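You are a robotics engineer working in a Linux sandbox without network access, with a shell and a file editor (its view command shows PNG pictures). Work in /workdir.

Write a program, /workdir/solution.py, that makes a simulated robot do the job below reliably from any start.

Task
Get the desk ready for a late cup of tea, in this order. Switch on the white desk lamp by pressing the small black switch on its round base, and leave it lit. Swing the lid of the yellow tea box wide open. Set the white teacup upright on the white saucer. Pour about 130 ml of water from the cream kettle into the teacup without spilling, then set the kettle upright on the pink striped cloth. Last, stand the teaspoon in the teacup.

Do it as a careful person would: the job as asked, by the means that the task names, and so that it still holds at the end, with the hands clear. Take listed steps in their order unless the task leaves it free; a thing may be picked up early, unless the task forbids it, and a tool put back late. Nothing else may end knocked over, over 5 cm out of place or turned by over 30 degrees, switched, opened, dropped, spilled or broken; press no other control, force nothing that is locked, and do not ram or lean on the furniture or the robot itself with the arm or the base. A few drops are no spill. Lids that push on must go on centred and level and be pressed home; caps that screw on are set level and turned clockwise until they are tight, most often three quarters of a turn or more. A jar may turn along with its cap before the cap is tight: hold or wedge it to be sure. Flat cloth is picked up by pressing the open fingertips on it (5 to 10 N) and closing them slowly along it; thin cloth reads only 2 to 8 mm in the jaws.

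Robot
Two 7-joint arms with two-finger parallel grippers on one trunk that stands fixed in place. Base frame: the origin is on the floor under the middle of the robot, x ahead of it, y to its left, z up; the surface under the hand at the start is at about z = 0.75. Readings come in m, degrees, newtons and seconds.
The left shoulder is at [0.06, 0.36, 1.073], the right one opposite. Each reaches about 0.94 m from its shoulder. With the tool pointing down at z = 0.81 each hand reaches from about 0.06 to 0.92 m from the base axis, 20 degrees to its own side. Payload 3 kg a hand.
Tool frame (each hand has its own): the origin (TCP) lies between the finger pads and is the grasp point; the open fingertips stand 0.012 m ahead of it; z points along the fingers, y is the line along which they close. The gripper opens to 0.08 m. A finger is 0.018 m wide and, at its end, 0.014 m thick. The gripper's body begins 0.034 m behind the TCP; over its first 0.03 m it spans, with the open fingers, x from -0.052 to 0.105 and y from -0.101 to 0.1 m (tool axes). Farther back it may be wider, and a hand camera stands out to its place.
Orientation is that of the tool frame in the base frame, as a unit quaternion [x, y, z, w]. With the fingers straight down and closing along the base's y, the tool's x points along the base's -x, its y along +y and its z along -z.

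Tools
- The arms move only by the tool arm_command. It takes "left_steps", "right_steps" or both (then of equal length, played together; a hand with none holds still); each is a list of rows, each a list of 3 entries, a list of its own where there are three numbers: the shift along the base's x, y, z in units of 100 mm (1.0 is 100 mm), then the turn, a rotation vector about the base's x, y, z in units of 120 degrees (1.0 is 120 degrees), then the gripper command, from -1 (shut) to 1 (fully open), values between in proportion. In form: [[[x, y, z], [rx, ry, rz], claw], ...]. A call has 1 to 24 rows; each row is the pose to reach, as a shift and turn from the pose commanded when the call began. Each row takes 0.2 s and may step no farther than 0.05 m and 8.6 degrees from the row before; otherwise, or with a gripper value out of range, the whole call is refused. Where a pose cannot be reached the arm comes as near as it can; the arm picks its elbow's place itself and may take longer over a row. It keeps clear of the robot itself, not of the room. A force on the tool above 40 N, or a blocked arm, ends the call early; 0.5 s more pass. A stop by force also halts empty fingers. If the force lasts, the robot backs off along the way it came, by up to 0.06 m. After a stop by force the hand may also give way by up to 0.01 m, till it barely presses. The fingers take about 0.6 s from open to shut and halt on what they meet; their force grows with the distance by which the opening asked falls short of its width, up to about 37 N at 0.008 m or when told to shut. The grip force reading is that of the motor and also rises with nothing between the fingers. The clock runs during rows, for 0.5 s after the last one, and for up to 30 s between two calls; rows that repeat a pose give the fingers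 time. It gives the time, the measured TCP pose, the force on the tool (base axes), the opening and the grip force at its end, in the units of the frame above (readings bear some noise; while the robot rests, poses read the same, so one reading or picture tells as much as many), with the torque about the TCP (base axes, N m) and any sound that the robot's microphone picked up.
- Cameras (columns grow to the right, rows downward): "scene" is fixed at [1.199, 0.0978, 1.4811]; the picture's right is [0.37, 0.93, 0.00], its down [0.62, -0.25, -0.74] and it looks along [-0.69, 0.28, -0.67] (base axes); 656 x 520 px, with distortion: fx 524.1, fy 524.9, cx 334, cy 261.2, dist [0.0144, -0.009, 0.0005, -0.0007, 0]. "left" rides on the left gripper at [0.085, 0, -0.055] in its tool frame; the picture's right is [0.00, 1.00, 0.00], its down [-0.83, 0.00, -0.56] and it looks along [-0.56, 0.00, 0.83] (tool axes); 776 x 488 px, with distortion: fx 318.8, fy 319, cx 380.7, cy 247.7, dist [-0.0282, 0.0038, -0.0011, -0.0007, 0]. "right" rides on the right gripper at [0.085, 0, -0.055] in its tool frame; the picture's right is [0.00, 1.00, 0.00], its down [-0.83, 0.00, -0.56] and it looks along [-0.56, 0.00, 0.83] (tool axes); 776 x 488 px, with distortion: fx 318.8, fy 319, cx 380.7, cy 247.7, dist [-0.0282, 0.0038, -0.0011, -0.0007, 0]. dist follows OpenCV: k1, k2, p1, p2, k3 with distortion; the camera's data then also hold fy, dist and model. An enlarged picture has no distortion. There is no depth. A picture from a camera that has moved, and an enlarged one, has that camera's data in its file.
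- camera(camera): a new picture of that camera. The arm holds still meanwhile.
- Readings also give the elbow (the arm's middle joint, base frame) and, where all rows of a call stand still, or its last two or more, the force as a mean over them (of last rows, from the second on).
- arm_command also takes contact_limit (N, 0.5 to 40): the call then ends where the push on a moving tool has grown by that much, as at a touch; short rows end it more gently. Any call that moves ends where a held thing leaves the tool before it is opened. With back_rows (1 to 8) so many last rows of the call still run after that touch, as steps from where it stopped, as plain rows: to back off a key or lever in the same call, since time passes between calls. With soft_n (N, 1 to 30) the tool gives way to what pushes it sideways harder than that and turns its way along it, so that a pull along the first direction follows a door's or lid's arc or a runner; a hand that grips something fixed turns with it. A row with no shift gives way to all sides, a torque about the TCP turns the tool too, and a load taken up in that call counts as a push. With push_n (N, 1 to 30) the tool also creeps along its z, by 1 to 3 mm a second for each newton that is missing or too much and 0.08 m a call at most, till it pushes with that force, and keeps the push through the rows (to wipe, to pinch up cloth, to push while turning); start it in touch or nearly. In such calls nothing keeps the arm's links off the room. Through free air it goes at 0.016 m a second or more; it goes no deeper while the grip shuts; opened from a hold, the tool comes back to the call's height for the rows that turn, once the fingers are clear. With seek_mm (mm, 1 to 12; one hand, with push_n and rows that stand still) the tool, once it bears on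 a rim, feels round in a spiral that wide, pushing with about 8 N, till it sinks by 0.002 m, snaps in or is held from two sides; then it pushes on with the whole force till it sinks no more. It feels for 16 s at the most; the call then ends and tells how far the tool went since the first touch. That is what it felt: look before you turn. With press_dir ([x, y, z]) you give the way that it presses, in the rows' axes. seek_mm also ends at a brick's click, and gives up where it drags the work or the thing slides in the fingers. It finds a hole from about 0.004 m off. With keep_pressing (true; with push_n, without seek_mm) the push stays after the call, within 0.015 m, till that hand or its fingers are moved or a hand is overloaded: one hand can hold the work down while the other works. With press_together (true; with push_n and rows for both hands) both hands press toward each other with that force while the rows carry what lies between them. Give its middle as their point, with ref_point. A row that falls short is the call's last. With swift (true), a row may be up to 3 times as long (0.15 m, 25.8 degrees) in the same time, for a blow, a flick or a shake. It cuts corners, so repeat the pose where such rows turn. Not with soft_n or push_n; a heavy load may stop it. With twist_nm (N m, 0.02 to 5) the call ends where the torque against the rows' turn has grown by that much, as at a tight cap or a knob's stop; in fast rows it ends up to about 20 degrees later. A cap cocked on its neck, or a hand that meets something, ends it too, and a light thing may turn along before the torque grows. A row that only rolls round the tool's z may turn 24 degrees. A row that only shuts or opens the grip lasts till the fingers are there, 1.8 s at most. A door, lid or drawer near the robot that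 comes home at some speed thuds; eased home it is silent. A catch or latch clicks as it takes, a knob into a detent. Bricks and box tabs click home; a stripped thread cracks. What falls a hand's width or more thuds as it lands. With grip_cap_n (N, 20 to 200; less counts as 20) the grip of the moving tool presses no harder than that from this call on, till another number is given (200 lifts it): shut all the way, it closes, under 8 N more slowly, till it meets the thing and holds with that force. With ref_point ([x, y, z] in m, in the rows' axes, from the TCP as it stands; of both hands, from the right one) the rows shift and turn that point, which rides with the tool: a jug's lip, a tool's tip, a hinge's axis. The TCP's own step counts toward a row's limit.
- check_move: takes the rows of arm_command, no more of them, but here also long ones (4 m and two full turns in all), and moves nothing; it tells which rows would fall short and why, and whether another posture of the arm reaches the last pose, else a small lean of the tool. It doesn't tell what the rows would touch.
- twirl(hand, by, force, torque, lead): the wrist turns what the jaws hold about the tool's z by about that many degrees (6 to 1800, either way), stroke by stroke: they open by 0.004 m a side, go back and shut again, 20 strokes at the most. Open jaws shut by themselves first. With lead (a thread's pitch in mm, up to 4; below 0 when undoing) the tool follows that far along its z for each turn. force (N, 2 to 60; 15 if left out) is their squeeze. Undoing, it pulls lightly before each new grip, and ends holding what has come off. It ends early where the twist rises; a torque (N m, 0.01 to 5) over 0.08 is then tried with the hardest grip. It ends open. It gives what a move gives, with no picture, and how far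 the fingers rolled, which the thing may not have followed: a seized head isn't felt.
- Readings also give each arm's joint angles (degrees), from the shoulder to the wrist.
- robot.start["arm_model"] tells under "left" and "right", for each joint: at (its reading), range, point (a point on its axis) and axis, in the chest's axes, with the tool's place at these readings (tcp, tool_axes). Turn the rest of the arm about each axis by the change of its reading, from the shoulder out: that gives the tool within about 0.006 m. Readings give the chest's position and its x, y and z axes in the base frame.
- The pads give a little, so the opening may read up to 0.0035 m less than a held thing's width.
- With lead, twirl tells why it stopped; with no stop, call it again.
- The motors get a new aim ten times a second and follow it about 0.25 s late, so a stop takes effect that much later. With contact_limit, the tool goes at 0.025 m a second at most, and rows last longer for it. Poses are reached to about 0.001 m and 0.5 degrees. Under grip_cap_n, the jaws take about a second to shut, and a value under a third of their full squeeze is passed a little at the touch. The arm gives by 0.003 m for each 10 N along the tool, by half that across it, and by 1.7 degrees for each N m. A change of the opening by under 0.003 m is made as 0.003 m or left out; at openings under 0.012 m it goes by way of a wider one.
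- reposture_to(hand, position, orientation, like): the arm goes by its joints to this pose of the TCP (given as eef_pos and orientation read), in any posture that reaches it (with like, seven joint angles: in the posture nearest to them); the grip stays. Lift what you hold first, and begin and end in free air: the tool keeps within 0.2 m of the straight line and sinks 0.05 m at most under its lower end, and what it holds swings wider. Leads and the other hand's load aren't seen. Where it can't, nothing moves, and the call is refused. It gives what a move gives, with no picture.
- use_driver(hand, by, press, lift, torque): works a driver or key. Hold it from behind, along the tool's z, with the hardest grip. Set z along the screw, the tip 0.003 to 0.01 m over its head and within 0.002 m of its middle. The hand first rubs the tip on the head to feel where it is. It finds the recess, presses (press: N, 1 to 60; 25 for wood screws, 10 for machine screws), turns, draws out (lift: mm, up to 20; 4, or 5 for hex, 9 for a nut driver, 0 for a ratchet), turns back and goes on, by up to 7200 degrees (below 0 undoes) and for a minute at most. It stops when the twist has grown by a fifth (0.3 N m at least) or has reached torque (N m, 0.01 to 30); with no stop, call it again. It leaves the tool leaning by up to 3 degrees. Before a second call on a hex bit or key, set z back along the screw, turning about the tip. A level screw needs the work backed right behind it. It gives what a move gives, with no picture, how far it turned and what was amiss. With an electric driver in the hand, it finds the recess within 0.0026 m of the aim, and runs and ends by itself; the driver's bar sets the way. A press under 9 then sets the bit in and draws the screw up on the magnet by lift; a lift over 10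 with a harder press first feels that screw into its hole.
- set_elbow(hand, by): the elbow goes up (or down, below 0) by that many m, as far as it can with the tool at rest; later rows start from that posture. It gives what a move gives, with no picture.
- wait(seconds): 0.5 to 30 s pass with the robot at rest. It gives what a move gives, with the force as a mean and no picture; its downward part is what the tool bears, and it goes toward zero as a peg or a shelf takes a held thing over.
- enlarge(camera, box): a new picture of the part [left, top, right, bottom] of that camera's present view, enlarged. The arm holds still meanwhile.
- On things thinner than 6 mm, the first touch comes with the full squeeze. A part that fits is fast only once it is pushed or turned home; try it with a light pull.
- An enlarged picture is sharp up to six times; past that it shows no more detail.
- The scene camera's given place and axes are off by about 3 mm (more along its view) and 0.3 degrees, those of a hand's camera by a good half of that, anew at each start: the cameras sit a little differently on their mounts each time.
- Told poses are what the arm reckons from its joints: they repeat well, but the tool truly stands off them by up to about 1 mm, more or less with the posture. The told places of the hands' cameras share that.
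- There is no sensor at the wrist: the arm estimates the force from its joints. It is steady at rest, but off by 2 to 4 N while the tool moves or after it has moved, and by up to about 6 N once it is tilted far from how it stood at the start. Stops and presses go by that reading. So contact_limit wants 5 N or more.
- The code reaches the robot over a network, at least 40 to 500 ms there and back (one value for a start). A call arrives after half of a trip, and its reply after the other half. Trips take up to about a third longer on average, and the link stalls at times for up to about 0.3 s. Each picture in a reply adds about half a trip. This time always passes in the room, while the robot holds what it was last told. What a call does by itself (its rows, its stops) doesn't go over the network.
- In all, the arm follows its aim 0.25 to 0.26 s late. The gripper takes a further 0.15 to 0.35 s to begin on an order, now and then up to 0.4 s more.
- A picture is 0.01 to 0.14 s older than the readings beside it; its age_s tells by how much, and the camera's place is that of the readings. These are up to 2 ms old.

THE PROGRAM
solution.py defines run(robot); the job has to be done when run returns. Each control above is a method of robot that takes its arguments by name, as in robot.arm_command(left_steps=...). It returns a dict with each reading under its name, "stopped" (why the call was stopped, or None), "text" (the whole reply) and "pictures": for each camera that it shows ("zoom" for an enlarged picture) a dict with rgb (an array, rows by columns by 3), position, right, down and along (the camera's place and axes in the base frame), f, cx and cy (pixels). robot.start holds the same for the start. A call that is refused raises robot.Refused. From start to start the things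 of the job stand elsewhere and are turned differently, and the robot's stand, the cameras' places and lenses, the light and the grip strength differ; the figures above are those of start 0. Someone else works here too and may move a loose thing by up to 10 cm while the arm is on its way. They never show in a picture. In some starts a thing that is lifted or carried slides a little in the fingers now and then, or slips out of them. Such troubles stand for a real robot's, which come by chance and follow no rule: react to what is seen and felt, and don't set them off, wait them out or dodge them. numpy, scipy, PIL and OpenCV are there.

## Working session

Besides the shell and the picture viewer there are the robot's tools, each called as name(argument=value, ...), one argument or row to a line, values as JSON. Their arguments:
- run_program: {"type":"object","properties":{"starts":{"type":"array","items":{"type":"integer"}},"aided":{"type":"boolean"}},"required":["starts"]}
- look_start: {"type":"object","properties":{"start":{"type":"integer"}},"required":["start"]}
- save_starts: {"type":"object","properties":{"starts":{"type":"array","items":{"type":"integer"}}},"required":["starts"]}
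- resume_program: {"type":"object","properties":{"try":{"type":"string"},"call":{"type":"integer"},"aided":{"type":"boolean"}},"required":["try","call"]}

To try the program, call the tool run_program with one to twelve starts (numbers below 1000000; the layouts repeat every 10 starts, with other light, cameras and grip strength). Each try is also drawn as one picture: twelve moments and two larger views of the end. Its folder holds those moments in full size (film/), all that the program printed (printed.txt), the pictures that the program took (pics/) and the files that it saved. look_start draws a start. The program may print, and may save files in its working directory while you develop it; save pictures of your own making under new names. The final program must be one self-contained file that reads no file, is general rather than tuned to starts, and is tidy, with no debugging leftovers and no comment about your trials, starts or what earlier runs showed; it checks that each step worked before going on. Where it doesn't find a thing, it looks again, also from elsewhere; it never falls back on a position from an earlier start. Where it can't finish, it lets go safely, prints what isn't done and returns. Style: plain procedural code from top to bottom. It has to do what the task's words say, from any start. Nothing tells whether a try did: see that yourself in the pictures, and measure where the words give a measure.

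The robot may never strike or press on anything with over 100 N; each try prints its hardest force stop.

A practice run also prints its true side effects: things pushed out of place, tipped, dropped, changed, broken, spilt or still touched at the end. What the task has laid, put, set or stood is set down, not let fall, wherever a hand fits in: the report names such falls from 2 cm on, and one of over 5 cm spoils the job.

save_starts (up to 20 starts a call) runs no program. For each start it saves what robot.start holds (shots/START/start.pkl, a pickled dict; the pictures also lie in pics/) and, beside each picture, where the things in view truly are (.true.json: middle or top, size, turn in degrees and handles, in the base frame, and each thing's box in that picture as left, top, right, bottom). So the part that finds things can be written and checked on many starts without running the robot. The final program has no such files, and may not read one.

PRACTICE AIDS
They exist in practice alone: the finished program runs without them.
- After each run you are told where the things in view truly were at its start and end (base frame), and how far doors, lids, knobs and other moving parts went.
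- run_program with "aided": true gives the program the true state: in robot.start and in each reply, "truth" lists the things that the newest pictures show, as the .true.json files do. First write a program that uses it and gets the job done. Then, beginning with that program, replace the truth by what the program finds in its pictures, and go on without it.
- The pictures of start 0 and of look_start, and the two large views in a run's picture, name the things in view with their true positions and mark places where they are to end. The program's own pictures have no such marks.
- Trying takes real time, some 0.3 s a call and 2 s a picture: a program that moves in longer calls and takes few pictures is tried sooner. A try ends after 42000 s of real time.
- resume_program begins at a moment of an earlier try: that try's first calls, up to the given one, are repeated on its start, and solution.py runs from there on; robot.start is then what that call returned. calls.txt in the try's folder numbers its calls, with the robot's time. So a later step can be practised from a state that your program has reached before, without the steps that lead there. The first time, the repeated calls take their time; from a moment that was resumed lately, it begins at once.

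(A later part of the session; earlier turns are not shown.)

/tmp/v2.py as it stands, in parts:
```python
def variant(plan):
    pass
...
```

run_program(
  starts=[302,312,322,332,342,352,306,316,326,336,346,356],
  aided=true,
)

```text
start 302: the program ran to its end; ended at 270 s after 166 calls; force stops 0; side effects: kettle tipped; kettle is still touched; picture: runs/050_start302/film.png
truly, at the start (base frame, m): desk lamp switch middle [0.893, -0.166, 0.772], slid to -0.0 (shut 0.0, open 0.002); tea box lid middle [0.649, -0.12, 0.8], turned to -0.0 degrees (shut 0.0, open 115.0); teacup middle [0.485, -0.103, 0.781], turned 21.0 degrees; saucer middle [0.57, -0.29, 0.76], turned -90.0 degrees; kettle middle [0.391, -0.29, 0.848], turned 0.0 degrees; dish cloth middle [0.41, -0.5, 0.753], its own corners [[0.334, -0.423, 0.751], [0.333, -0.43, 0.753], [0.337, -0.429, 0.754], [0.341, -0.426, 0.756]], 27% lying open; teaspoon middle [0.6, -0.44, 0.757], turned 90.0 degrees; kettle lid middle [0.363, -0.289, 0.949], turned to -0.0 degrees (shut 0.0, open 82.0); kettle switch middle [0.415, -0.387, 0.772], turned to -0.0 degrees (shut 0.0, open 14.0); scale power key middle [0.588, -0.554, 0.766], slid to -0.0 (shut 0.0, open 0.002); scale tare key middle [0.573, -0.665, 0.766], slid to -0.0 (shut 0.0, open 0.002); desk scale middle [0.656, -0.62, 0.759], turned -98.0 degrees; game console middle [0.74, -0.31, 0.767], turned -90.0 degrees; wallet middle [0.775, -0.45, 0.759], turned -78.0 degrees; tea box middle [0.65, -0.12, 0.774], turned -90.0 degrees
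truly, at the end (base frame, m): desk lamp switch middle [0.893, -0.166, 0.772], slid to -0.0 (shut 0.0, open 0.002); tea box lid middle [0.701, -0.12, 0.829], turned to 109.0 degrees (shut 0.0, open 115.0); teacup middle [0.582, -0.285, 0.787], turned 23.0 degrees; saucer middle [0.57, -0.29, 0.76], turned -90.0 degrees; kettle middle [0.585, -0.455, 0.957], turned -87.0 degrees; dish cloth middle [0.41, -0.5, 0.753], its own corners [[0.334, -0.423, 0.751], [0.333, -0.43, 0.753], [0.337, -0.429, 0.754], [0.341, -0.426, 0.756]], 27% lying open; teaspoon middle [0.6, -0.44, 0.757], turned 90.0 degrees; kettle lid middle [0.579, -0.361, 1.004], turned to -0.0 degrees (shut 0.0, open 82.0); kettle switch middle [0.494, -0.533, 0.924], turned to -0.0 degrees (shut 0.0, open 14.0); vacuum packet of tea middle [0.663, -0.091, 0.775], turned -89.0 degrees; vacuum packet of tea middle [0.661, -0.119, 0.775], turned -91.0 degrees; tea box middle [0.662, -0.119, 0.774], turned -91.0 degrees; vacuum packet of tea middle [0.662, -0.148, 0.775], turned -90.0 degrees; desk scale middle [0.656, -0.62, 0.759], turned -98.0 degrees; wallet middle [0.775, -0.45, 0.759], turned -78.0 degrees; game console middle [0.74, -0.31, 0.767], turned -90.0 degrees
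truly, parts that move: desk lamp switch slides from 0 (shut) to 2 (open) mm: -0 at the start, -0 to 1.7 on the way, -0 at the end; tea box lid turns from 0 (shut) to 115 (open) degrees: -0 at the start, -0 to 109 on the way, 109 at the end; kettle lid turns from 0 (shut) to 82 (open) degrees: -0 at the start, -0 to -0 on the way, -0 at the end; kettle switch turns from 0 (shut) to 14 (open) degrees: -0 at the start, -0 to -0 on the way, -0 at the end; scale power key slides from 0 (shut) to 2 (open) mm: -0 at the start, -0 to -0 on the way, -0 at the end; scale tare key slides from 0 (shut) to 2 (open) mm: -0 at the start, -0 to -0 on the way, -0 at the end

start 312: the program ran to its end; ended at 277 s after 157 calls; force stops 0; side effects: kettle tipped; kettle is still touched; picture: runs/050_start312/film.png
truly, at the start (base frame, m): desk lamp switch middle [0.893, -0.166, 0.772], slid to -0.0 (shut 0.0, open 0.002); tea box lid middle [0.649, -0.12, 0.8], turned to -0.0 degrees (shut 0.0, open 115.0); teacup middle [0.485, -0.103, 0.781], turned 21.0 degrees; saucer middle [0.57, -0.29, 0.76], turned -90.0 degrees; kettle middle [0.391, -0.29, 0.848], turned 0.0 degrees; dish cloth middle [0.41, -0.5, 0.753], its own corners [[0.334, -0.423, 0.751], [0.333, -0.43, 0.753], [0.337, -0.429, 0.754], [0.341, -0.426, 0.756]], 27% lying open; teaspoon middle [0.6, -0.44, 0.757], turned 90.0 degrees; kettle lid middle [0.363, -0.289, 0.949], turned to -0.0 degrees (shut 0.0, open 82.0); kettle switch middle [0.415, -0.387, 0.772], turned to -0.0 degrees (shut 0.0, open 14.0); scale power key middle [0.588, -0.554, 0.766], slid to -0.0 (shut 0.0, open 0.002); tea box middle [0.65, -0.12, 0.774], turned -90.0 degrees; scale tare key middle [0.573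, -0.665, 0.766], slid to -0.0 (shut 0.0, open 0.002); desk scale middle [0.656, -0.62, 0.759], turned -98.0 degrees
truly, at the end (base frame, m): desk lamp switch middle [0.893, -0.166, 0.772], slid to -0.0 (shut 0.0, open 0.002); tea box lid middle [0.701, -0.12, 0.83], turned to 103.0 degrees (shut 0.0, open 115.0); teacup middle [0.582, -0.285, 0.787], turned 24.0 degrees; saucer middle [0.57, -0.29, 0.76], turned -90.0 degrees; kettle middle [0.472, -0.432, 0.955], turned -126.0 degrees; dish cloth middle [0.41, -0.5, 0.753], its own corners [[0.334, -0.423, 0.751], [0.333, -0.43, 0.753], [0.337, -0.429, 0.754], [0.341, -0.426, 0.756]], 27% lying open; teaspoon middle [0.6, -0.44, 0.757], turned 90.0 degrees; kettle lid middle [0.527, -0.355, 1.0], turned to -0.0 degrees (shut 0.0, open 82.0); kettle switch middle [0.351, -0.436, 0.924], turned to -0.0 degrees (shut 0.0, open 14.0); scale power key middle [0.588, -0.554, 0.766], slid to -0.0 (shut 0.0, open 0.002); scale tare key middle [0.573, -0.665, 0.766], slid to -0.0 (shut 0.0, open 0.002); desk scale middle [0.656, -0.62, 0.759], turned -98.0 degrees; game console middle [0.74, -0.31, 0.767], turned -90.0 degrees; wallet middle [0.775, -0.45, 0.759], turned -78.0 degrees
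truly, parts that move: desk lamp switch slides from 0 (shut) to 2 (open) mm: -0 at the start, -0 to 1.7 on the way, -0 at the end; tea box lid turns from 0 (shut) to 115 (open) degrees: -0 at the start, -0 to 103 on the way, 103 at the end; kettle lid turns from 0 (shut) to 82 (open) degrees: -0 at the start, -0 to -0 on the way, -0 at the end; kettle switch turns from 0 (shut) to 14 (open) degrees: -0 at the start, -0 to -0 on the way, -0 at the end; scale power key slides from 0 (shut) to 2 (open) mm: -0 at the start, -0 to -0 on the way, -0 at the end; scale tare key slides from 0 (shut) to 2 (open) mm: -0 at the start, -0 to -0 on the way, -0 at the end

start 322: the program ran to its end; ended at 299 s after 171 calls; force stops 0; side effects: kettle tipped; kettle is still touched; picture: runs/050_start322/film.png
truly, at the start (base frame, m): desk lamp switch middle [0.893, -0.166, 0.772], slid to -0.0 (shut 0.0, open 0.002); tea box lid middle [0.649, -0.12, 0.8], turned to -0.0 degrees (shut 0.0, open 115.0); teacup middle [0.485, -0.103, 0.781], turned 21.0 degrees; saucer middle [0.57, -0.29, 0.76], turned -90.0 degrees; kettle middle [0.391, -0.29, 0.848], turned 0.0 degrees; dish cloth middle [0.41, -0.5, 0.753], its own corners [[0.334, -0.423, 0.751], [0.333, -0.43, 0.753], [0.337, -0.429, 0.754], [0.341, -0.426, 0.756]], 27% lying open; teaspoon middle [0.6, -0.44, 0.757], turned 90.0 degrees; kettle lid middle [0.363, -0.289, 0.949], turned to -0.0 degrees (shut 0.0, open 82.0); kettle switch middle [0.415, -0.387, 0.772], turned to -0.0 degrees (shut 0.0, open 14.0); scale power key middle [0.588, -0.554, 0.766], slid to -0.0 (shut 0.0, open 0.002)
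truly, at the end (base frame, m): desk lamp switch middle [0.893, -0.166, 0.772], slid to -0.0 (shut 0.0, open 0.002); tea box lid middle [0.702, -0.12, 0.83], turned to 106.7 degrees (shut 0.0, open 115.0); teacup middle [0.583, -0.285, 0.787], turned 24.0 degrees; saucer middle [0.57, -0.29, 0.76], turned -90.0 degrees; kettle middle [0.422, -0.38, 0.956], turned -154.0 degrees; dish cloth middle [0.41, -0.5, 0.753], its own corners [[0.334, -0.423, 0.751], [0.333, -0.43, 0.753], [0.337, -0.429, 0.754], [0.341, -0.426, 0.756]], 27% lying open; teaspoon middle [0.6, -0.44, 0.757], turned 90.0 degrees; kettle lid middle [0.506, -0.337, 1.0], turned to -0.0 degrees (shut 0.0, open 82.0); kettle switch middle [0.313, -0.328, 0.923], turned to -0.0 degrees (shut 0.0, open 14.0); scale power key middle [0.588, -0.554, 0.766], slid to -0.0 (shut 0.0, open 0.002)
truly, parts that move: desk lamp switch slides from 0 (shut) to 2 (open) mm: -0 at the start, -0 to 1.9 on the way, -0 at the end; tea box lid turns from 0 (shut) to 115 (open) degrees: -0 at the start, -0 to 106.7 on the way, 106.7 at the end; kettle lid turns from 0 (shut) to 82 (open) degrees: -0 at the start, -0 to -0 on the way, -0 at the end; kettle switch turns from 0 (shut) to 14 (open) degrees: -0 at the start, -0 to -0 on the way, -0 at the end; scale power key slides from 0 (shut) to 2 (open) mm: -0 at the start, -0 to -0 on the way, -0 at the end; scale tare key slides from 0 (shut) to 2 (open) mm: -0 at the start, -0 to -0 on the way, -0 at the end

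start 332: the program ran to its end; ended at 271 s after 165 calls; force stops 0; side effects: kettle tipped; kettle is still touched; picture: runs/050_start332/film.png
truly, at the start (base frame, m): desk lamp switch middle [0.893, -0.166, 0.772], slid to -0.0 (shut 0.0, open 0.002); tea box lid middle [0.649, -0.12, 0.8], turned to -0.0 degrees (shut 0.0, open 115.0); teacup middle [0.485, -0.103, 0.781], turned 21.0 degrees; saucer middle [0.57, -0.29, 0.76], turned -90.0 degrees; kettle middle [0.391, -0.29, 0.848], turned 0.0 degrees; dish cloth middle [0.41, -0.5, 0.753], its own corners [[0.334, -0.423, 0.751], [0.333, -0.43, 0.753], [0.337, -0.429, 0.754], [0.341, -0.426, 0.756]], 27% lying open; teaspoon middle [0.6, -0.44, 0.757], turned 90.0 degrees; kettle lid middle [0.363, -0.289, 0.949], turned to -0.0 degrees (shut 0.0, open 82.0); tea box middle [0.65, -0.12, 0.774], turned -90.0 degrees; kettle switch middle [0.415, -0.387, 0.772], turned to -0.0 degrees (shut 0.0, open 14.0); scale power key middle [0.588, -0.554, 0.766], slid to -0.0 (shut 0.0, open 0.002); game console middle [0.74, -0.31, 0.767], turned -90.0 degrees
truly, at the end (base frame, m): desk lamp switch middle [0.893, -0.166, 0.772], slid to -0.0 (shut 0.0, open 0.002); tea box lid middle [0.701, -0.12, 0.83], turned to 106.3 degrees (shut 0.0, open 115.0); teacup middle [0.58, -0.285, 0.787], turned 22.0 degrees; saucer middle [0.57, -0.29, 0.76], turned -90.0 degrees; kettle middle [0.582, -0.454, 0.956], turned -88.0 degrees; dish cloth middle [0.41, -0.5, 0.753], its own corners [[0.334, -0.423, 0.751], [0.333, -0.43, 0.753], [0.337, -0.429, 0.754], [0.341, -0.426, 0.756]], 27% lying open; teaspoon middle [0.6, -0.44, 0.757], turned 90.0 degrees; kettle lid middle [0.577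, -0.36, 1.001], turned to -0.0 degrees (shut 0.0, open 82.0); kettle switch middle [0.491, -0.533, 0.923], turned to -0.0 degrees (shut 0.0, open 14.0); vacuum packet of tea middle [0.662, -0.119, 0.775], turned -90.0 degrees; vacuum packet of tea middle [0.663, -0.148, 0.775], turned -90.0 degrees; vacuum packet of tea middle [0.664, -0.091, 0.775], turned -89.0 degrees; tea box middle [0.663, -0.119, 0.774], turned -90.0 degrees; vacuum packet of tea middle [0.664, -0.119, 0.759], turned -89.0 degrees; desk scale middle [0.656, -0.62, 0.759], turned -98.0 degrees; scale tare key middle [0.573, -0.665, 0.766], slid to -0.0 (shut 0.0, open 0.002)
truly, parts that move: desk lamp switch slides from 0 (shut) to 2 (open) mm: -0 at the start, -0 to 2 on the way, -0 at the end; tea box lid turns from 0 (shut) to 115 (open) degrees: -0 at the start, -0 to 106.3 on the way, 106.3 at the end; kettle lid turns from 0 (shut) to 82 (open) degrees: -0 at the start, -0 to -0 on the way, -0 at the end; kettle switch turns from 0 (shut) to 14 (open) degrees: -0 at the start, -0 to -0 on the way, -0 at the end; scale power key slides from 0 (shut) to 2 (open) mm: -0 at the start, -0 to -0 on the way, -0 at the end; scale tare key slides from 0 (shut) to 2 (open) mm: -0 at the start, -0 to -0 on the way, -0 at the end

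start 342: the program ran to its end; ended at 289 s after 160 calls; force stops 0; side effects: kettle tipped; kettle is still touched; picture: runs/050_start342/film.png
truly, at the start (base frame, m): desk lamp switch middle [0.893, -0.166, 0.772], slid to -0.0 (shut 0.0, open 0.002); tea box lid middle [0.649, -0.12, 0.8], turned to -0.0 degrees (shut 0.0, open 115.0); teacup middle [0.485, -0.103, 0.781], turned 21.0 degrees; saucer middle [0.57, -0.29, 0.76], turned -90.0 degrees; kettle middle [0.391, -0.29, 0.848], turned 0.0 degrees; dish cloth middle [0.41, -0.5, 0.753], its own corners [[0.334, -0.423, 0.751], [0.333, -0.43, 0.753], [0.337, -0.429, 0.754], [0.341, -0.426, 0.756]], 27% lying open; teaspoon middle [0.6, -0.44, 0.757], turned 90.0 degrees; kettle lid middle [0.363, -0.289, 0.949], turned to -0.0 degrees (shut 0.0, open 82.0); kettle switch middle [0.415, -0.387, 0.772], turned to -0.0 degrees (shut 0.0, open 14.0); scale power key middle [0.588, -0.554, 0.766], slid to -0.0 (shut 0.0, open 0.002); tea box middle [0.65, -0.12, 0.774], turned -90.0 degrees; scale tare key middle [0.573, -0.665, 0.766], slid to -0.0 (shut 0.0, open 0.002); desk scale middle [0.656, -0.62, 0.759], turned -98.0 degrees
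truly, at the end (base frame, m): desk lamp switch middle [0.893, -0.166, 0.772], slid to -0.0 (shut 0.0, open 0.002); tea box lid middle [0.701, -0.121, 0.83], turned to 107.4 degrees (shut 0.0, open 115.0); teacup middle [0.581, -0.284, 0.787], turned 21.0 degrees; saucer middle [0.57, -0.29, 0.76], turned -90.0 degrees; kettle middle [0.468, -0.429, 0.955], turned -127.0 degrees; dish cloth middle [0.41, -0.5, 0.753], its own corners [[0.334, -0.423, 0.751], [0.333, -0.43, 0.753], [0.337, -0.429, 0.754], [0.341, -0.426, 0.756]], 27% lying open; teaspoon middle [0.6, -0.44, 0.757], turned 90.0 degrees; kettle lid middle [0.524, -0.352, 0.999], turned to -0.0 degrees (shut 0.0, open 82.0); kettle switch middle [0.347, -0.432, 0.923], turned to -0.0 degrees (shut 0.0, open 14.0); scale power key middle [0.588, -0.554, 0.766], slid to -0.0 (shut 0.0, open 0.002); scale tare key middle [0.573, -0.665, 0.766], slid to -0.0 (shut 0.0, open 0.002); desk scale middle [0.656, -0.62, 0.759], turned -98.0 degrees; game console middle [0.74, -0.31, 0.767], turned -90.0 degrees; wallet middle [0.775, -0.45, 0.759], turned -78.0 degrees
truly, parts that move: desk lamp switch slides from 0 (shut) to 2 (open) mm: -0 at the start, -0 to 2 on the way, -0 at the end; tea box lid turns from 0 (shut) to 115 (open) degrees: -0 at the start, -0 to 107.4 on the way, 107.4 at the end; kettle lid turns from 0 (shut) to 82 (open) degrees: -0 at the start, -0 to -0 on the way, -0 at the end; kettle switch turns from 0 (shut) to 14 (open) degrees: -0 at the start, -0 to -0 on the way, -0 at the end; scale power key slides from 0 (shut) to 2 (open) mm: -0 at the start, -0 to -0 on the way, -0 at the end; scale tare key slides from 0 (shut) to 2 (open) mm: -0 at the start, -0 to -0 on the way, -0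 at the end

start 352: the program ran to its end; ended at 325 s after 181 calls; force stops 0; side effects: kettle tipped; kettle is still touched; picture: runs/050_start352/film.png
truly, at the start (base frame, m): desk lamp switch middle [0.893, -0.167, 0.772], slid to -0.0 (shut 0.0, open 0.002); tea box lid middle [0.649, -0.12, 0.8], turned to -0.0 degrees (shut 0.0, open 115.0); teacup middle [0.485, -0.103, 0.781], turned 21.0 degrees; saucer middle [0.57, -0.29, 0.76], turned -90.0 degrees; kettle middle [0.391, -0.29, 0.848], turned 0.0 degrees; dish cloth middle [0.41, -0.5, 0.753], its own corners [[0.334, -0.423, 0.751], [0.333, -0.43, 0.753], [0.337, -0.429, 0.754], [0.341, -0.426, 0.756]], 27% lying open; teaspoon middle [0.6, -0.44, 0.757], turned 90.0 degrees; kettle lid middle [0.363, -0.29, 0.949], turned to -0.0 degrees (shut 0.0, open 82.0); kettle switch middle [0.415, -0.387, 0.772], turned to -0.0 degrees (shut 0.0, open 14.0); scale power key middle [0.588, -0.554, 0.766], slid to -0.0 (shut 0.0, open 0.002); game console middle [0.74, -0.31, 0.767], turned -90.0 degrees; desk scale middle [0.655, -0.62, 0.759], turned -98.0 degrees; scale tare key middle [0.572, -0.665, 0.766], slid to -0.0 (shut 0.0, open 0.002); wallet middle [0.775, -0.45, 0.759], turned -78.0 degrees; tea box middle [0.65, -0.12, 0.774], turned -90.0 degrees; computer mouse middle [0.885, -0.48, 0.769], turned -28.0 degrees
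truly, at the end (base frame, m): desk lamp switch middle [0.893, -0.167, 0.772], slid to -0.0 (shut 0.0, open 0.002); tea box lid middle [0.71, -0.12, 0.829], turned to 109.1 degrees (shut 0.0, open 115.0); teacup middle [0.582, -0.283, 0.787], turned 17.0 degrees; saucer middle [0.57, -0.29, 0.76], turned -90.0 degrees; kettle middle [0.469, -0.429, 0.955], turned -127.0 degrees; dish cloth middle [0.41, -0.5, 0.753], its own corners [[0.334, -0.423, 0.751], [0.333, -0.43, 0.753], [0.337, -0.429, 0.754], [0.341, -0.426, 0.756]], 27% lying open; teaspoon middle [0.6, -0.44, 0.757], turned 90.0 degrees; kettle lid middle [0.525, -0.352, 0.999], turned to -0.0 degrees (shut 0.0, open 82.0); kettle switch middle [0.348, -0.431, 0.923], turned to -0.0 degrees (shut 0.0, open 14.0); vacuum packet of tea middle [0.671, -0.149, 0.775], turned -89.0 degrees; vacuum packet of tea middle [0.67, -0.121, 0.775], turned -90.0 degrees; vacuum packet of tea middle [0.67, -0.149, 0.759], turned -90.0 degrees; tea box middle [0.67, -0.121, 0.774], turned -90.0 degrees; vacuum packet of tea middle [0.67, -0.092, 0.775], turned -88.0 degrees; vacuum packet of tea middle [0.671, -0.121, 0.759], turned -89.0 degrees; game console middle [0.74, -0.31, 0.767], turned -90.0 degrees
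truly, parts that move: desk lamp switch slides from 0 (shut) to 2 (open) mm: -0 at the start, -0 to 2 on the way, -0 at the end; tea box lid turns from 0 (shut) to 115 (open) degrees: -0 at the start, -0 to 109.1 on the way, 109.1 at the end; kettle lid turns from 0 (shut) to 82 (open) degrees: -0 at the start, -0 to -0 on the way, -0 at the end; kettle switch turns from 0 (shut) to 14 (open) degrees: -0 at the start, -0 to -0 on the way, -0 at the end; scale power key slides from 0 (shut) to 2 (open) mm: -0 at the start, -0 to -0 on the way, -0 at the end; scale tare key slides from 0 (shut) to 2 (open) mm: -0 at the start, -0 to -0 on the way, -0 at the end

start 306: the program ran to its end; ended at 288 s after 168 calls; force stops 0; side effects: kettle tipped; kettle is still touched; picture: runs/050_start306/film.png
truly, at the start (base frame, m): desk lamp switch middle [0.893, -0.166, 0.772], slid to -0.0 (shut 0.0, open 0.002); tea box lid middle [0.649, -0.12, 0.8], turned to -0.0 degrees (shut 0.0, open 115.0); teacup middle [0.452, -0.094, 0.781], turned -145.0 degrees; saucer middle [0.57, -0.29, 0.76], turned -90.0 degrees; kettle middle [0.391, -0.29, 0.848], turned 0.0 degrees; dish cloth middle [0.41, -0.5, 0.753], its own corners [[0.334, -0.423, 0.751], [0.333, -0.43, 0.753], [0.337, -0.429, 0.754], [0.341, -0.426, 0.756]], 27% lying open; teaspoon middle [0.615, -0.45, 0.757], turned -21.0 degrees; kettle lid middle [0.363, -0.289, 0.949], turned to -0.0 degrees (shut 0.0, open 82.0); tea box middle [0.65, -0.12, 0.774], turned -90.0 degrees; kettle switch middle [0.415, -0.387, 0.772], turned to -0.0 degrees (shut 0.0, open 14.0); desk lamp middle [0.89, -0.081, 0.978], turned -145.0 degrees; scale power key middle [0.588, -0.554, 0.766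], slid to -0.0 (shut 0.0, open 0.002); game console middle [0.74, -0.31, 0.767], turned -90.0 degrees
truly, at the end (base frame, m): desk lamp switch middle [0.893, -0.166, 0.772], slid to -0.0 (shut 0.0, open 0.002); tea box lid middle [0.701, -0.12, 0.829], turned to 109.9 degrees (shut 0.0, open 115.0); teacup middle [0.567, -0.302, 0.787], turned -103.0 degrees; saucer middle [0.57, -0.29, 0.76], turned -90.0 degrees; kettle middle [0.469, -0.427, 0.955], turned -126.0 degrees; dish cloth middle [0.41, -0.5, 0.753], its own corners [[0.334, -0.423, 0.751], [0.333, -0.43, 0.753], [0.337, -0.429, 0.754], [0.341, -0.426, 0.756]], 27% lying open; teaspoon middle [0.615, -0.45, 0.757], turned -21.0 degrees; kettle lid middle [0.525, -0.35, 0.998], turned to -0.0 degrees (shut 0.0, open 82.0); kettle switch middle [0.348, -0.431, 0.925], turned to -0.0 degrees (shut 0.0, open 14.0); vacuum packet of tea middle [0.661, -0.148, 0.775], turned -89.0 degrees; vacuum packet of tea middle [0.66, -0.12, 0.775], turned -90.0 degrees; vacuum packet of tea middle [0.66, -0.149, 0.759], turned -90.0 degrees; tea box middle [0.661, -0.12, 0.774], turned -90.0 degrees; vacuum packet of tea middle [0.662, -0.092, 0.775], turned -89.0 degrees; game console middle [0.74, -0.31, 0.767], turned -90.0 degrees; scale power key middle [0.588, -0.554, 0.766], slid to -0.0 (shut 0.0, open 0.002)
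truly, parts that move: desk lamp switch slides from 0 (shut) to 2 (open) mm: -0 at the start, -0 to 1.9 on the way, -0 at the end; tea box lid turns from 0 (shut) to 115 (open) degrees: -0 at the start, -0 to 109.9 on the way, 109.9 at the end; kettle lid turns from 0 (shut) to 82 (open) degrees: -0 at the start, -0 to -0 on the way, -0 at the end; kettle switch turns from 0 (shut) to 14 (open) degrees: -0 at the start, -0 to -0 on the way, -0 at the end; scale power key slides from 0 (shut) to 2 (open) mm: -0 at the start, -0 to -0 on the way, -0 at the end; scale tare key slides from 0 (shut) to 2 (open) mm: -0 at the start, -0 to -0 on the way, -0 at the end

start 316: the program ran to its end; ended at 269 s after 163 calls; force stops 0; side effects: kettle tipped; kettle is still touched; picture: runs/050_start316/film.png
truly, at the start (base frame, m): desk lamp switch middle [0.893, -0.167, 0.772], slid to -0.0 (shut 0.0, open 0.002); tea box lid middle [0.649, -0.12, 0.8], turned to -0.0 degrees (shut 0.0, open 115.0); teacup middle [0.452, -0.094, 0.781], turned -145.0 degrees; saucer middle [0.57, -0.29, 0.76], turned -90.0 degrees; kettle middle [0.391, -0.29, 0.848], turned 0.0 degrees; dish cloth middle [0.41, -0.5, 0.753], its own corners [[0.334, -0.423, 0.751], [0.333, -0.43, 0.753], [0.337, -0.429, 0.754], [0.341, -0.426, 0.756]], 27% lying open; teaspoon middle [0.615, -0.45, 0.757], turned -21.0 degrees; kettle lid middle [0.363, -0.29, 0.949], turned to -0.0 degrees (shut 0.0, open 82.0); kettle switch middle [0.415, -0.387, 0.772], turned to -0.0 degrees (shut 0.0, open 14.0); tea box middle [0.65, -0.12, 0.774], turned -90.0 degrees
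truly, at the end (base frame, m): desk lamp switch middle [0.893, -0.167, 0.772], slid to -0.0 (shut 0.0, open 0.002); tea box lid middle [0.7, -0.12, 0.83], turned to 106.6 degrees (shut 0.0, open 115.0); teacup middle [0.565, -0.282, 0.787], turned 129.0 degrees; saucer middle [0.57, -0.29, 0.76], turned -90.0 degrees; kettle middle [0.426, -0.389, 0.955], turned -147.0 degrees; dish cloth middle [0.41, -0.5, 0.753], its own corners [[0.334, -0.423, 0.751], [0.333, -0.43, 0.753], [0.337, -0.429, 0.754], [0.341, -0.426, 0.756]], 27% lying open; teaspoon middle [0.615, -0.45, 0.757], turned -21.0 degrees; kettle lid middle [0.505, -0.337, 0.999], turned to -0.0 degrees (shut 0.0, open 82.0); kettle switch middle [0.311, -0.349, 0.924], turned to -0.0 degrees (shut 0.0, open 14.0); vacuum packet of tea middle [0.663, -0.148, 0.775], turned -89.0 degrees; vacuum packet of tea middle [0.662, -0.12, 0.775], turned -90.0 degrees; vacuum packet of tea middle [0.662, -0.149, 0.759], turned -90.0 degrees; tea box middle [0.662, -0.12, 0.774], turned -90.0 degrees; vacuum packet of tea middle [0.663, -0.092, 0.775], turned -89.0 degrees; game console middle [0.74, -0.31, 0.767], turned -90.0 degrees; desk lamp middle [0.89, -0.081, 0.978], turned -145.0 degrees
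truly, parts that move: desk lamp switch slides from 0 (shut) to 2 (open) mm: -0 at the start, -0 to 2 on the way, -0 at the end; tea box lid turns from 0 (shut) to 115 (open) degrees: -0 at the start, -0 to 106.6 on the way, 106.6 at the end; kettle lid turns from 0 (shut) to 82 (open) degrees: -0 at the start, -0 to -0 on the way, -0 at the end; kettle switch turns from 0 (shut) to 14 (open) degrees: -0 at the start, -0 to -0 on the way, -0 at the end; scale power key slides from 0 (shut) to 2 (open) mm: -0 at the start, -0 to -0 on the way, -0 at the end; scale tare key slides from 0 (shut) to 2 (open) mm: -0 at the start, -0 to -0 on the way, -0 at the end

start 326: the program ran to its end; ended at 327 s after 175 calls; force stops 0; side effects: kettle tipped; kettle is still touched; picture: runs/050_start326/film.png
truly, at the start (base frame, m): desk lamp switch middle [0.893, -0.166, 0.772], slid to -0.0 (shut 0.0, open 0.002); tea box lid middle [0.649, -0.12, 0.8], turned to -0.0 degrees (shut 0.0, open 115.0); teacup middle [0.452, -0.094, 0.781], turned -145.0 degrees; saucer middle [0.57, -0.29, 0.76], turned -90.0 degrees; kettle middle [0.391, -0.29, 0.848], turned 0.0 degrees; dish cloth middle [0.41, -0.5, 0.753], its own corners [[0.334, -0.423, 0.751], [0.333, -0.43, 0.753], [0.337, -0.429, 0.754], [0.341, -0.426, 0.756]], 27% lying open; teaspoon middle [0.615, -0.45, 0.757], turned -21.0 degrees; kettle lid middle [0.363, -0.289, 0.949], turned to -0.0 degrees (shut 0.0, open 82.0); kettle switch middle [0.415, -0.387, 0.772], turned to -0.0 degrees (shut 0.0, open 14.0); scale power key middle [0.588, -0.554, 0.766], slid to -0.0 (shut 0.0, open 0.002); tea box middle [0.65, -0.12, 0.774], turned -90.0 degrees
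truly, at the end (base frame, m): desk lamp switch middle [0.893, -0.166, 0.772], slid to -0.0 (shut 0.0, open 0.002); tea box lid middle [0.699, -0.12, 0.83], turned to 108.5 degrees (shut 0.0, open 115.0); teacup middle [0.566, -0.302, 0.787], turned -104.0 degrees; saucer middle [0.57, -0.29, 0.76], turned -90.0 degrees; kettle middle [0.424, -0.387, 0.955], turned -147.0 degrees; dish cloth middle [0.41, -0.5, 0.753], its own corners [[0.334, -0.423, 0.751], [0.333, -0.43, 0.753], [0.337, -0.429, 0.754], [0.341, -0.426, 0.756]], 27% lying open; teaspoon middle [0.615, -0.45, 0.757], turned -21.0 degrees; kettle lid middle [0.503, -0.337, 1.001], turned to -0.0 degrees (shut 0.0, open 82.0); kettle switch middle [0.311, -0.345, 0.923], turned to -0.0 degrees (shut 0.0, open 14.0); scale power key middle [0.588, -0.554, 0.766], slid to -0.0 (shut 0.0, open 0.002); desk scale middle [0.656, -0.62, 0.759], turned -98.0 degrees
truly, parts that move: desk lamp switch slides from 0 (shut) to 2 (open) mm: -0 at the start, -0 to 2 on the way, -0 at the end; tea box lid turns from 0 (shut) to 115 (open) degrees: -0 at the start, -0 to 108.5 on the way, 108.5 at the end; kettle lid turns from 0 (shut) to 82 (open) degrees: -0 at the start, -0 to -0 on the way, -0 at the end; kettle switch turns from 0 (shut) to 14 (open) degrees: -0 at the start, -0 to -0 on the way, -0 at the end; scale power key slides from 0 (shut) to 2 (open) mm: -0 at the start, -0 to -0 on the way, -0 at the end; scale tare key slides from 0 (shut) to 2 (open) mm: -0 at the start, -0 to -0 on the way, -0 at the end

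start 336: the program ran to its end; ended at 270 s after 164 calls; force stops 0; side effects: kettle tipped; kettle is still touched; picture: runs/050_start336/film.png
truly, at the start (base frame, m): desk lamp switch middle [0.893, -0.166, 0.772], slid to -0.0 (shut 0.0, open 0.002); tea box lid middle [0.649, -0.12, 0.8], turned to -0.0 degrees (shut 0.0, open 115.0); teacup middle [0.452, -0.094, 0.781], turned -145.0 degrees; saucer middle [0.57, -0.29, 0.76], turned -90.0 degrees; kettle middle [0.391, -0.29, 0.848], turned 0.0 degrees; dish cloth middle [0.41, -0.5, 0.753], its own corners [[0.334, -0.423, 0.751], [0.333, -0.43, 0.753], [0.337, -0.429, 0.754], [0.341, -0.426, 0.756]], 27% lying open; teaspoon middle [0.615, -0.45, 0.757], turned -21.0 degrees; kettle lid middle [0.363, -0.289, 0.949], turned to -0.0 degrees (shut 0.0, open 82.0); tea box middle [0.65, -0.12, 0.774], turned -90.0 degrees; kettle switch middle [0.415, -0.387, 0.772], turned to -0.0 degrees (shut 0.0, open 14.0); scale power key middle [0.588, -0.554, 0.766], slid to -0.0 (shut 0.0, open 0.002); desk lamp middle [0.89, -0.081, 0.978], turned -145.0 degrees; scale tare key middle [0.573, -0.665, 0.766], slid to -0.0 (shut 0.0, open 0.002)
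truly, at the end (base frame, m): desk lamp switch middle [0.893, -0.166, 0.772], slid to -0.0 (shut 0.0, open 0.002); tea box lid middle [0.7, -0.12, 0.829], turned to 108.8 degrees (shut 0.0, open 115.0); teacup middle [0.567, -0.302, 0.787], turned -101.0 degrees; saucer middle [0.57, -0.29, 0.76], turned -90.0 degrees; kettle middle [0.474, -0.429, 0.955], turned -125.0 degrees; dish cloth middle [0.41, -0.5, 0.753], its own corners [[0.334, -0.423, 0.751], [0.333, -0.43, 0.753], [0.337, -0.429, 0.754], [0.341, -0.426, 0.756]], 27% lying open; teaspoon middle [0.615, -0.45, 0.757], turned -21.0 degrees; kettle lid middle [0.528, -0.351, 0.999], turned to -0.0 degrees (shut 0.0, open 82.0); kettle switch middle [0.353, -0.435, 0.923], turned to -0.0 degrees (shut 0.0, open 14.0); vacuum packet of tea middle [0.661, -0.148, 0.775], turned -89.0 degrees; vacuum packet of tea middle [0.66, -0.12, 0.775], turned -90.0 degrees; vacuum packet of tea middle [0.66, -0.149, 0.759], turned -90.0 degrees; tea box middle [0.66, -0.12, 0.774], turned -90.0 degrees; vacuum packet of tea middle [0.661, -0.092, 0.775], turned -89.0 degrees; game console middle [0.74, -0.31, 0.767], turned -90.0 degrees; scale power key middle [0.588, -0.554, 0.766], slid to -0.0 (shut 0.0, open 0.002)
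truly, parts that move: desk lamp switch slides from 0 (shut) to 2 (open) mm: -0 at the start, -0 to 2 on the way, -0 at the end; tea box lid turns from 0 (shut) to 115 (open) degrees: -0 at the start, -0 to 108.8 on the way, 108.8 at the end; kettle lid turns from 0 (shut) to 82 (open) degrees: -0 at the start, -0 to -0 on the way, -0 at the end; kettle switch turns from 0 (shut) to 14 (open) degrees: -0 at the start, -0 to -0 on the way, -0 at the end; scale power key slides from 0 (shut) to 2 (open) mm: -0 at the start, -0 to -0 on the way, -0 at the end; scale tare key slides from 0 (shut) to 2 (open) mm: -0 at the start, -0 to -0 on the way, -0 at the end

start 346: the program ran to its end; ended at 261 s after 162 calls; force stops 0; side effects: kettle tipped; kettle is still touched; picture: runs/050_start346/film.png
truly, at the start (base frame, m): desk lamp switch middle [0.893, -0.166, 0.772], slid to -0.0 (shut 0.0, open 0.002); tea box lid middle [0.649, -0.12, 0.8], turned to -0.0 degrees (shut 0.0, open 115.0); teacup middle [0.452, -0.094, 0.781], turned -145.0 degrees; saucer middle [0.57, -0.29, 0.76], turned -90.0 degrees; kettle middle [0.391, -0.29, 0.848], turned 0.0 degrees; dish cloth middle [0.41, -0.5, 0.753], its own corners [[0.334, -0.423, 0.751], [0.333, -0.43, 0.753], [0.337, -0.429, 0.754], [0.341, -0.426, 0.756]], 27% lying open; teaspoon middle [0.615, -0.45, 0.757], turned -21.0 degrees; kettle lid middle [0.363, -0.289, 0.949], turned to -0.0 degrees (shut 0.0, open 82.0); tea box middle [0.65, -0.12, 0.774], turned -90.0 degrees; kettle switch middle [0.415, -0.387, 0.772], turned to -0.0 degrees (shut 0.0, open 14.0); scale power key middle [0.588, -0.554, 0.766], slid to -0.0 (shut 0.0, open 0.002); desk lamp middle [0.89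, -0.081, 0.978], turned -145.0 degrees; scale tare key middle [0.573, -0.665, 0.766], slid to -0.0 (shut 0.0, open 0.002)
truly, at the end (base frame, m): desk lamp switch middle [0.893, -0.166, 0.772], slid to -0.0 (shut 0.0, open 0.002); tea box lid middle [0.7, -0.12, 0.829], turned to 109.2 degrees (shut 0.0, open 115.0); teacup middle [0.568, -0.302, 0.787], turned -100.0 degrees; saucer middle [0.57, -0.29, 0.76], turned -90.0 degrees; kettle middle [0.418, -0.376, 0.955], turned -152.0 degrees; dish cloth middle [0.41, -0.5, 0.753], its own corners [[0.334, -0.423, 0.751], [0.333, -0.43, 0.753], [0.337, -0.429, 0.754], [0.341, -0.426, 0.756]], 27% lying open; teaspoon middle [0.615, -0.45, 0.757], turned -21.0 degrees; kettle lid middle [0.501, -0.33, 0.998], turned to -0.0 degrees (shut 0.0, open 82.0); kettle switch middle [0.307, -0.328, 0.922], turned to -0.0 degrees (shut 0.0, open 14.0); scale power key middle [0.588, -0.554, 0.766], slid to -0.0 (shut 0.0, open 0.002)
truly, parts that move: desk lamp switch slides from 0 (shut) to 2 (open) mm: -0 at the start, -0 to 2 on the way, -0 at the end; tea box lid turns from 0 (shut) to 115 (open) degrees: -0 at the start, -0 to 109.2 on the way, 109.2 at the end; kettle lid turns from 0 (shut) to 82 (open) degrees: -0 at the start, -0 to -0 on the way, -0 at the end; kettle switch turns from 0 (shut) to 14 (open) degrees: -0 at the start, -0 to -0 on the way, -0 at the end; scale power key slides from 0 (shut) to 2 (open) mm: -0 at the start, -0 to -0 on the way, -0 at the end; scale tare key slides from 0 (shut) to 2 (open) mm: -0 at the start, -0 to -0 on the way, -0 at the end

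start 356: the program ran to its end; ended at 302 s after 177 calls; force stops 0; side effects: kettle tipped; kettle is still touched; picture: runs/050_start356/film.png
truly, at the start (base frame, m): desk lamp switch middle [0.893, -0.166, 0.772], slid to -0.0 (shut 0.0, open 0.002); tea box lid middle [0.649, -0.12, 0.8], turned to -0.0 degrees (shut 0.0, open 115.0); teacup middle [0.452, -0.094, 0.781], turned -145.0 degrees; saucer middle [0.57, -0.29, 0.76], turned -90.0 degrees; kettle middle [0.391, -0.29, 0.848], turned 0.0 degrees; dish cloth middle [0.41, -0.5, 0.753], its own corners [[0.334, -0.423, 0.751], [0.333, -0.43, 0.753], [0.337, -0.429, 0.754], [0.341, -0.426, 0.756]], 27% lying open; teaspoon middle [0.615, -0.45, 0.757], turned -21.0 degrees; kettle lid middle [0.363, -0.289, 0.949], turned to -0.0 degrees (shut 0.0, open 82.0); kettle switch middle [0.415, -0.387, 0.772], turned to -0.0 degrees (shut 0.0, open 14.0); scale power key middle [0.588, -0.554, 0.766], slid to -0.0 (shut 0.0, open 0.002); tea box middle [0.65, -0.12, 0.774], turned -90.0 degrees
truly, at the end (base frame, m): desk lamp switch middle [0.893, -0.166, 0.772], slid to -0.0 (shut 0.0, open 0.002); tea box lid middle [0.7, -0.12, 0.829], turned to 112.5 degrees (shut 0.0, open 115.0); teacup middle [0.566, -0.302, 0.787], turned -103.0 degrees; saucer middle [0.57, -0.29, 0.76], turned -90.0 degrees; kettle middle [0.468, -0.434, 0.954], turned -125.0 degrees; dish cloth middle [0.41, -0.5, 0.753], its own corners [[0.334, -0.423, 0.751], [0.333, -0.43, 0.753], [0.337, -0.429, 0.754], [0.341, -0.426, 0.756]], 27% lying open; teaspoon middle [0.615, -0.45, 0.757], turned -21.0 degrees; kettle lid middle [0.523, -0.357, 0.998], turned to -0.0 degrees (shut 0.0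, open 82.0); kettle switch middle [0.347, -0.439, 0.923], turned to -0.0 degrees (shut 0.0, open 14.0); vacuum packet of tea middle [0.659, -0.148, 0.775], turned -89.0 degrees; vacuum packet of tea middle [0.658, -0.12, 0.775], turned -90.0 degrees; vacuum packet of tea middle [0.658, -0.148, 0.759], turned -90.0 degrees; tea box middle [0.658, -0.12, 0.774], turned -90.0 degrees; vacuum packet of tea middle [0.659, -0.091, 0.775], turned -89.0 degrees; game console middle [0.74, -0.31, 0.767], turned -90.0 degrees; scale power key middle [0.588, -0.554, 0.766], slid to -0.0 (shut 0.0, open 0.002)
truly, parts that move: desk lamp switch slides from 0 (shut) to 2 (open) mm: -0 at the start, -0 to 2 on the way, -0 at the end; tea box lid turns from 0 (shut) to 115 (open) degrees: -0 at the start, -0 to 112.5 on the way, 112.5 at the end; kettle lid turns from 0 (shut) to 82 (open) degrees: -0 at the start, -0 to -0 on the way, -0 at the end; kettle switch turns from 0 (shut) to 14 (open) degrees: -0 at the start, -0 to -0 on the way, -0 at the end; scale power key slides from 0 (shut) to 2 (open) mm: -0 at the start, -0 to -0 on the way, -0 at the end; scale tare key slides from 0 (shut) to 2 (open) mm: -0 at the start, -0 to -0 on the way, -0 at the end
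```

```bash
cd /workdir; cp dev/old/final_a.py solution.py; for v in P Q R; do for d in runs/050_*; do [ "$(cat $d/variant.txt)" = $v ] && echo $v $d $(grep -a "bring the kettle to the cup" $d/log.txt | tail -1 | awk '{print $NF}') $(grep -a " POUR " $d/log.txt | tail -1 | tr ' ' '\n' | grep ':' | grep -v '/0$' | sed 's/:.*\//:/' | tr '\n' ' ') $(grep -a "PRINT\|stopped" $d/log.txt | head -2); done; done
python3 - <<'E'
import glob,cv2,numpy as np
rows=[]
for v in 'PQR':
    tiles=[]
    for d in sorted(glob.glob('runs/050_*')):
        if open(d+'/variant.txt').read()!=v: continue
        a=cv2.imread(d+'/after_scene.png'); s=min(495/a.shape[1],400/a.shape[0]); a=cv2.resize(a,None,fx=s,fy=s,interpolation=cv2.INTER_AREA)
        g=a.astype(np.float32); a=np.clip(g+1.2*(g-cv2.GaussianBlur(g,(0,0),6)),0,255).astype(np.uint8)
        t=np.zeros((400,495,3),np.uint8); t[:a.shape[0],:a.shape[1]]=a; cv2.putText(t,v+' '+d[-3:],(4,16),0,0.6,(0,0,255),2); tiles.append(t)
    rows.append(np.hstack(tiles))
cv2.imwrite('/tmp/sp.png',np.vstack(rows))
E
```

```text
P runs/050_start302 0.014 20:20 24:18 25:15 26:28 28:51 29:67 31:81 32:99 33:93 34:100 35:106 37:121 39:128 [63/228] switch_on_lamp ['heard: click', 'stopped in row 14 (right hand): the force on t'] F [-1. -0.7 3.5] off [-0. -0. 20.] [149/396] lower ['stopped in row 8 (right hand): the force on th'] F [ 1.1 -1.3 -0.7] off [0. 1. 9.]
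P runs/050_start306 0.024 21:7 22:15 24:30 25:48 26:65 28:86 29:96 30:104 31:103 33:109 34:109 35:116 36:130 39:133 [66/254] switch_on_lamp ['heard: click', 'stopped in row 13 (right hand): the force on t'] F [-0.2 -0.2 4.7] off [ 1. 1. 20.] [168/476] lower ['stopped in row 8 (right hand): the force on th'] F [ 0.1 0.5 -0.1] off [ 0. 0. 10.]
P runs/050_start332 0.014 21:2 23:7 24:22 25:35 27:54 29:80 30:91 31:93 32:96 33:105 35:108 36:115 37:127 40:126 [64/255] switch_on_lamp ['heard: click', 'stopped in row 12 (right hand): the force on t'] F [-1.9 -0.6 5.2] off [ 1. 1. 19.] [149/436] lower ['stopped in row 9 (right hand): the force on th'] F [-1.2 -2.1 0.4] off [ 0. -0. 8.]
P runs/050_start336 0.024 20:9 22:22 23:44 24:64 26:72 28:89 29:94 30:94 31:101 32:112 34:122 36:126 [61/253] switch_on_lamp ['heard: click', 'stopped in row 13 (right hand): the force on t'] F [-0.2 0.2 4.1] off [ 0. 0. 19.] [150/441] lower ['stopped in row 8 (right hand): the force on th'] F [-0.5 0.7 -2.6] off [ 1. -0. 10.]
Q runs/050_start312 0.024 28:13 29:28 30:51 32:73 34:92 35:100 37:104 39:108 40:111 42:116 44:127 46:127 [63/257] switch_on_lamp ['heard: click', 'stopped in row 15 (right hand): the force on t'] F [-0.8 0.1 4.3] off [ 1. 1. 18.] [155/441] lower ['stopped in row 8 (right hand): the force on th'] F [-1.2 -0.6 -0.9] off [1. 0. 9.]
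Q runs/050_start316 0.044 21:9 22:18 23:37 24:64 25:68 27:81 28:90 29:100 30:93 32:116 33:124 35:127 [62/243] switch_on_lamp ['heard: click', 'stopped in row 14 (right hand): the force on t'] F [-0.5 2. 3.2] off [ 1. 1. 19.] [153/429] lower ['stopped in row 10 (right hand): the force on t'] F [-0.8 0. 1.3] off [ 1. -0. 8.]
Q runs/050_start342 0.024 28:5 30:21 32:39 33:55 35:74 37:93 39:102 40:104 41:108 43:118 44:116 46:124 47:126 50:132 [65/251] switch_on_lamp ['heard: click', 'stopped in row 15 (right hand): the force on t'] F [ 0.9 -3.6 1.4] off [ 1. 1. 20.] [160/433] lower ['stopped in row 9 (right hand): the force on th'] F [-0.4 -2.1 -1.9] off [1. 1. 8.]
Q runs/050_start346 0.014 25:37 26:59 27:76 29:89 30:94 31:97 32:105 34:109 35:115 36:121 37:123 38:127 41:128 [64/250] switch_on_lamp ['heard: click', 'stopped in row 13 (right hand): the force on t'] F [-5. 0.2 3.9] off [ 1. -0. 20.] [150/414] lower ['stopped in row 5 (right hand): the force on th'] F [ 0.9 -1.5 1. ] off [ 1. -1. 13.]
R runs/050_start322 0.014 38:18 39:25 40:37 42:48 44:53 45:63 46:70 48:78 50:93 51:102 53:105 54:108 56:109 57:113 59:120 60:124 63:127 [64/259] switch_on_lamp ['heard: click', 'stopped in row 16 (right hand): the force on t'] F [6.7 1.6 4.1] off [ 1. 1. 20.] [157/443] lower ['stopped in row 8 (right hand): the force on th'] F [0.2 1.6 2.6] off [0. 0. 9.]
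R runs/050_start326 0.044 43:16 46:37 47:47 48:60 50:67 52:69 54:83 56:93 58:103 59:112 61:118 62:121 64:124 65:126 67:129 70:133 [68/258] switch_on_lamp ['heard: click', 'stopped in row 14 (right hand): the force on t'] F [2.6 0.6 3.5] off [ 1. -0. 19.] [178/492] lower ['stopped in row 7 (right hand): the force on th'] F [ 2.4 1.4 -1. ] off [ 0. 0. 11.]
R runs/050_start352 0.024 30:14 32:17 34:19 35:29 37:59 39:78 40:82 41:89 43:96 44:101 45:108 46:114 48:116 49:123 52:123 [62/243] switch_on_lamp ['heard: click', 'stopped in row 13 (right hand): the force on t'] F [-1.6 1.2 4.7] off [ 1. 0. 18.] [189/483] lower ['stopped in row 10 (right hand): the force on t'] F [-1.3 -0.7 -2.3] off [0. 1. 7.]
R runs/050_start356 0.024 34:11 35:13 36:16 39:41 40:55 41:69 43:76 44:86 46:88 47:94 48:108 50:111 51:121 53:122 [69/259] switch_on_lamp ['heard: click', 'stopped in row 15 (right hand): the force on t'] F [1.3 1.1 2.8] off [ 2. 1. 18.] [166/441] lower ['stopped in row 8 (right hand): the force on th'] F [ 2. 0.1 -0.3] off [1. 1. 9.]
```

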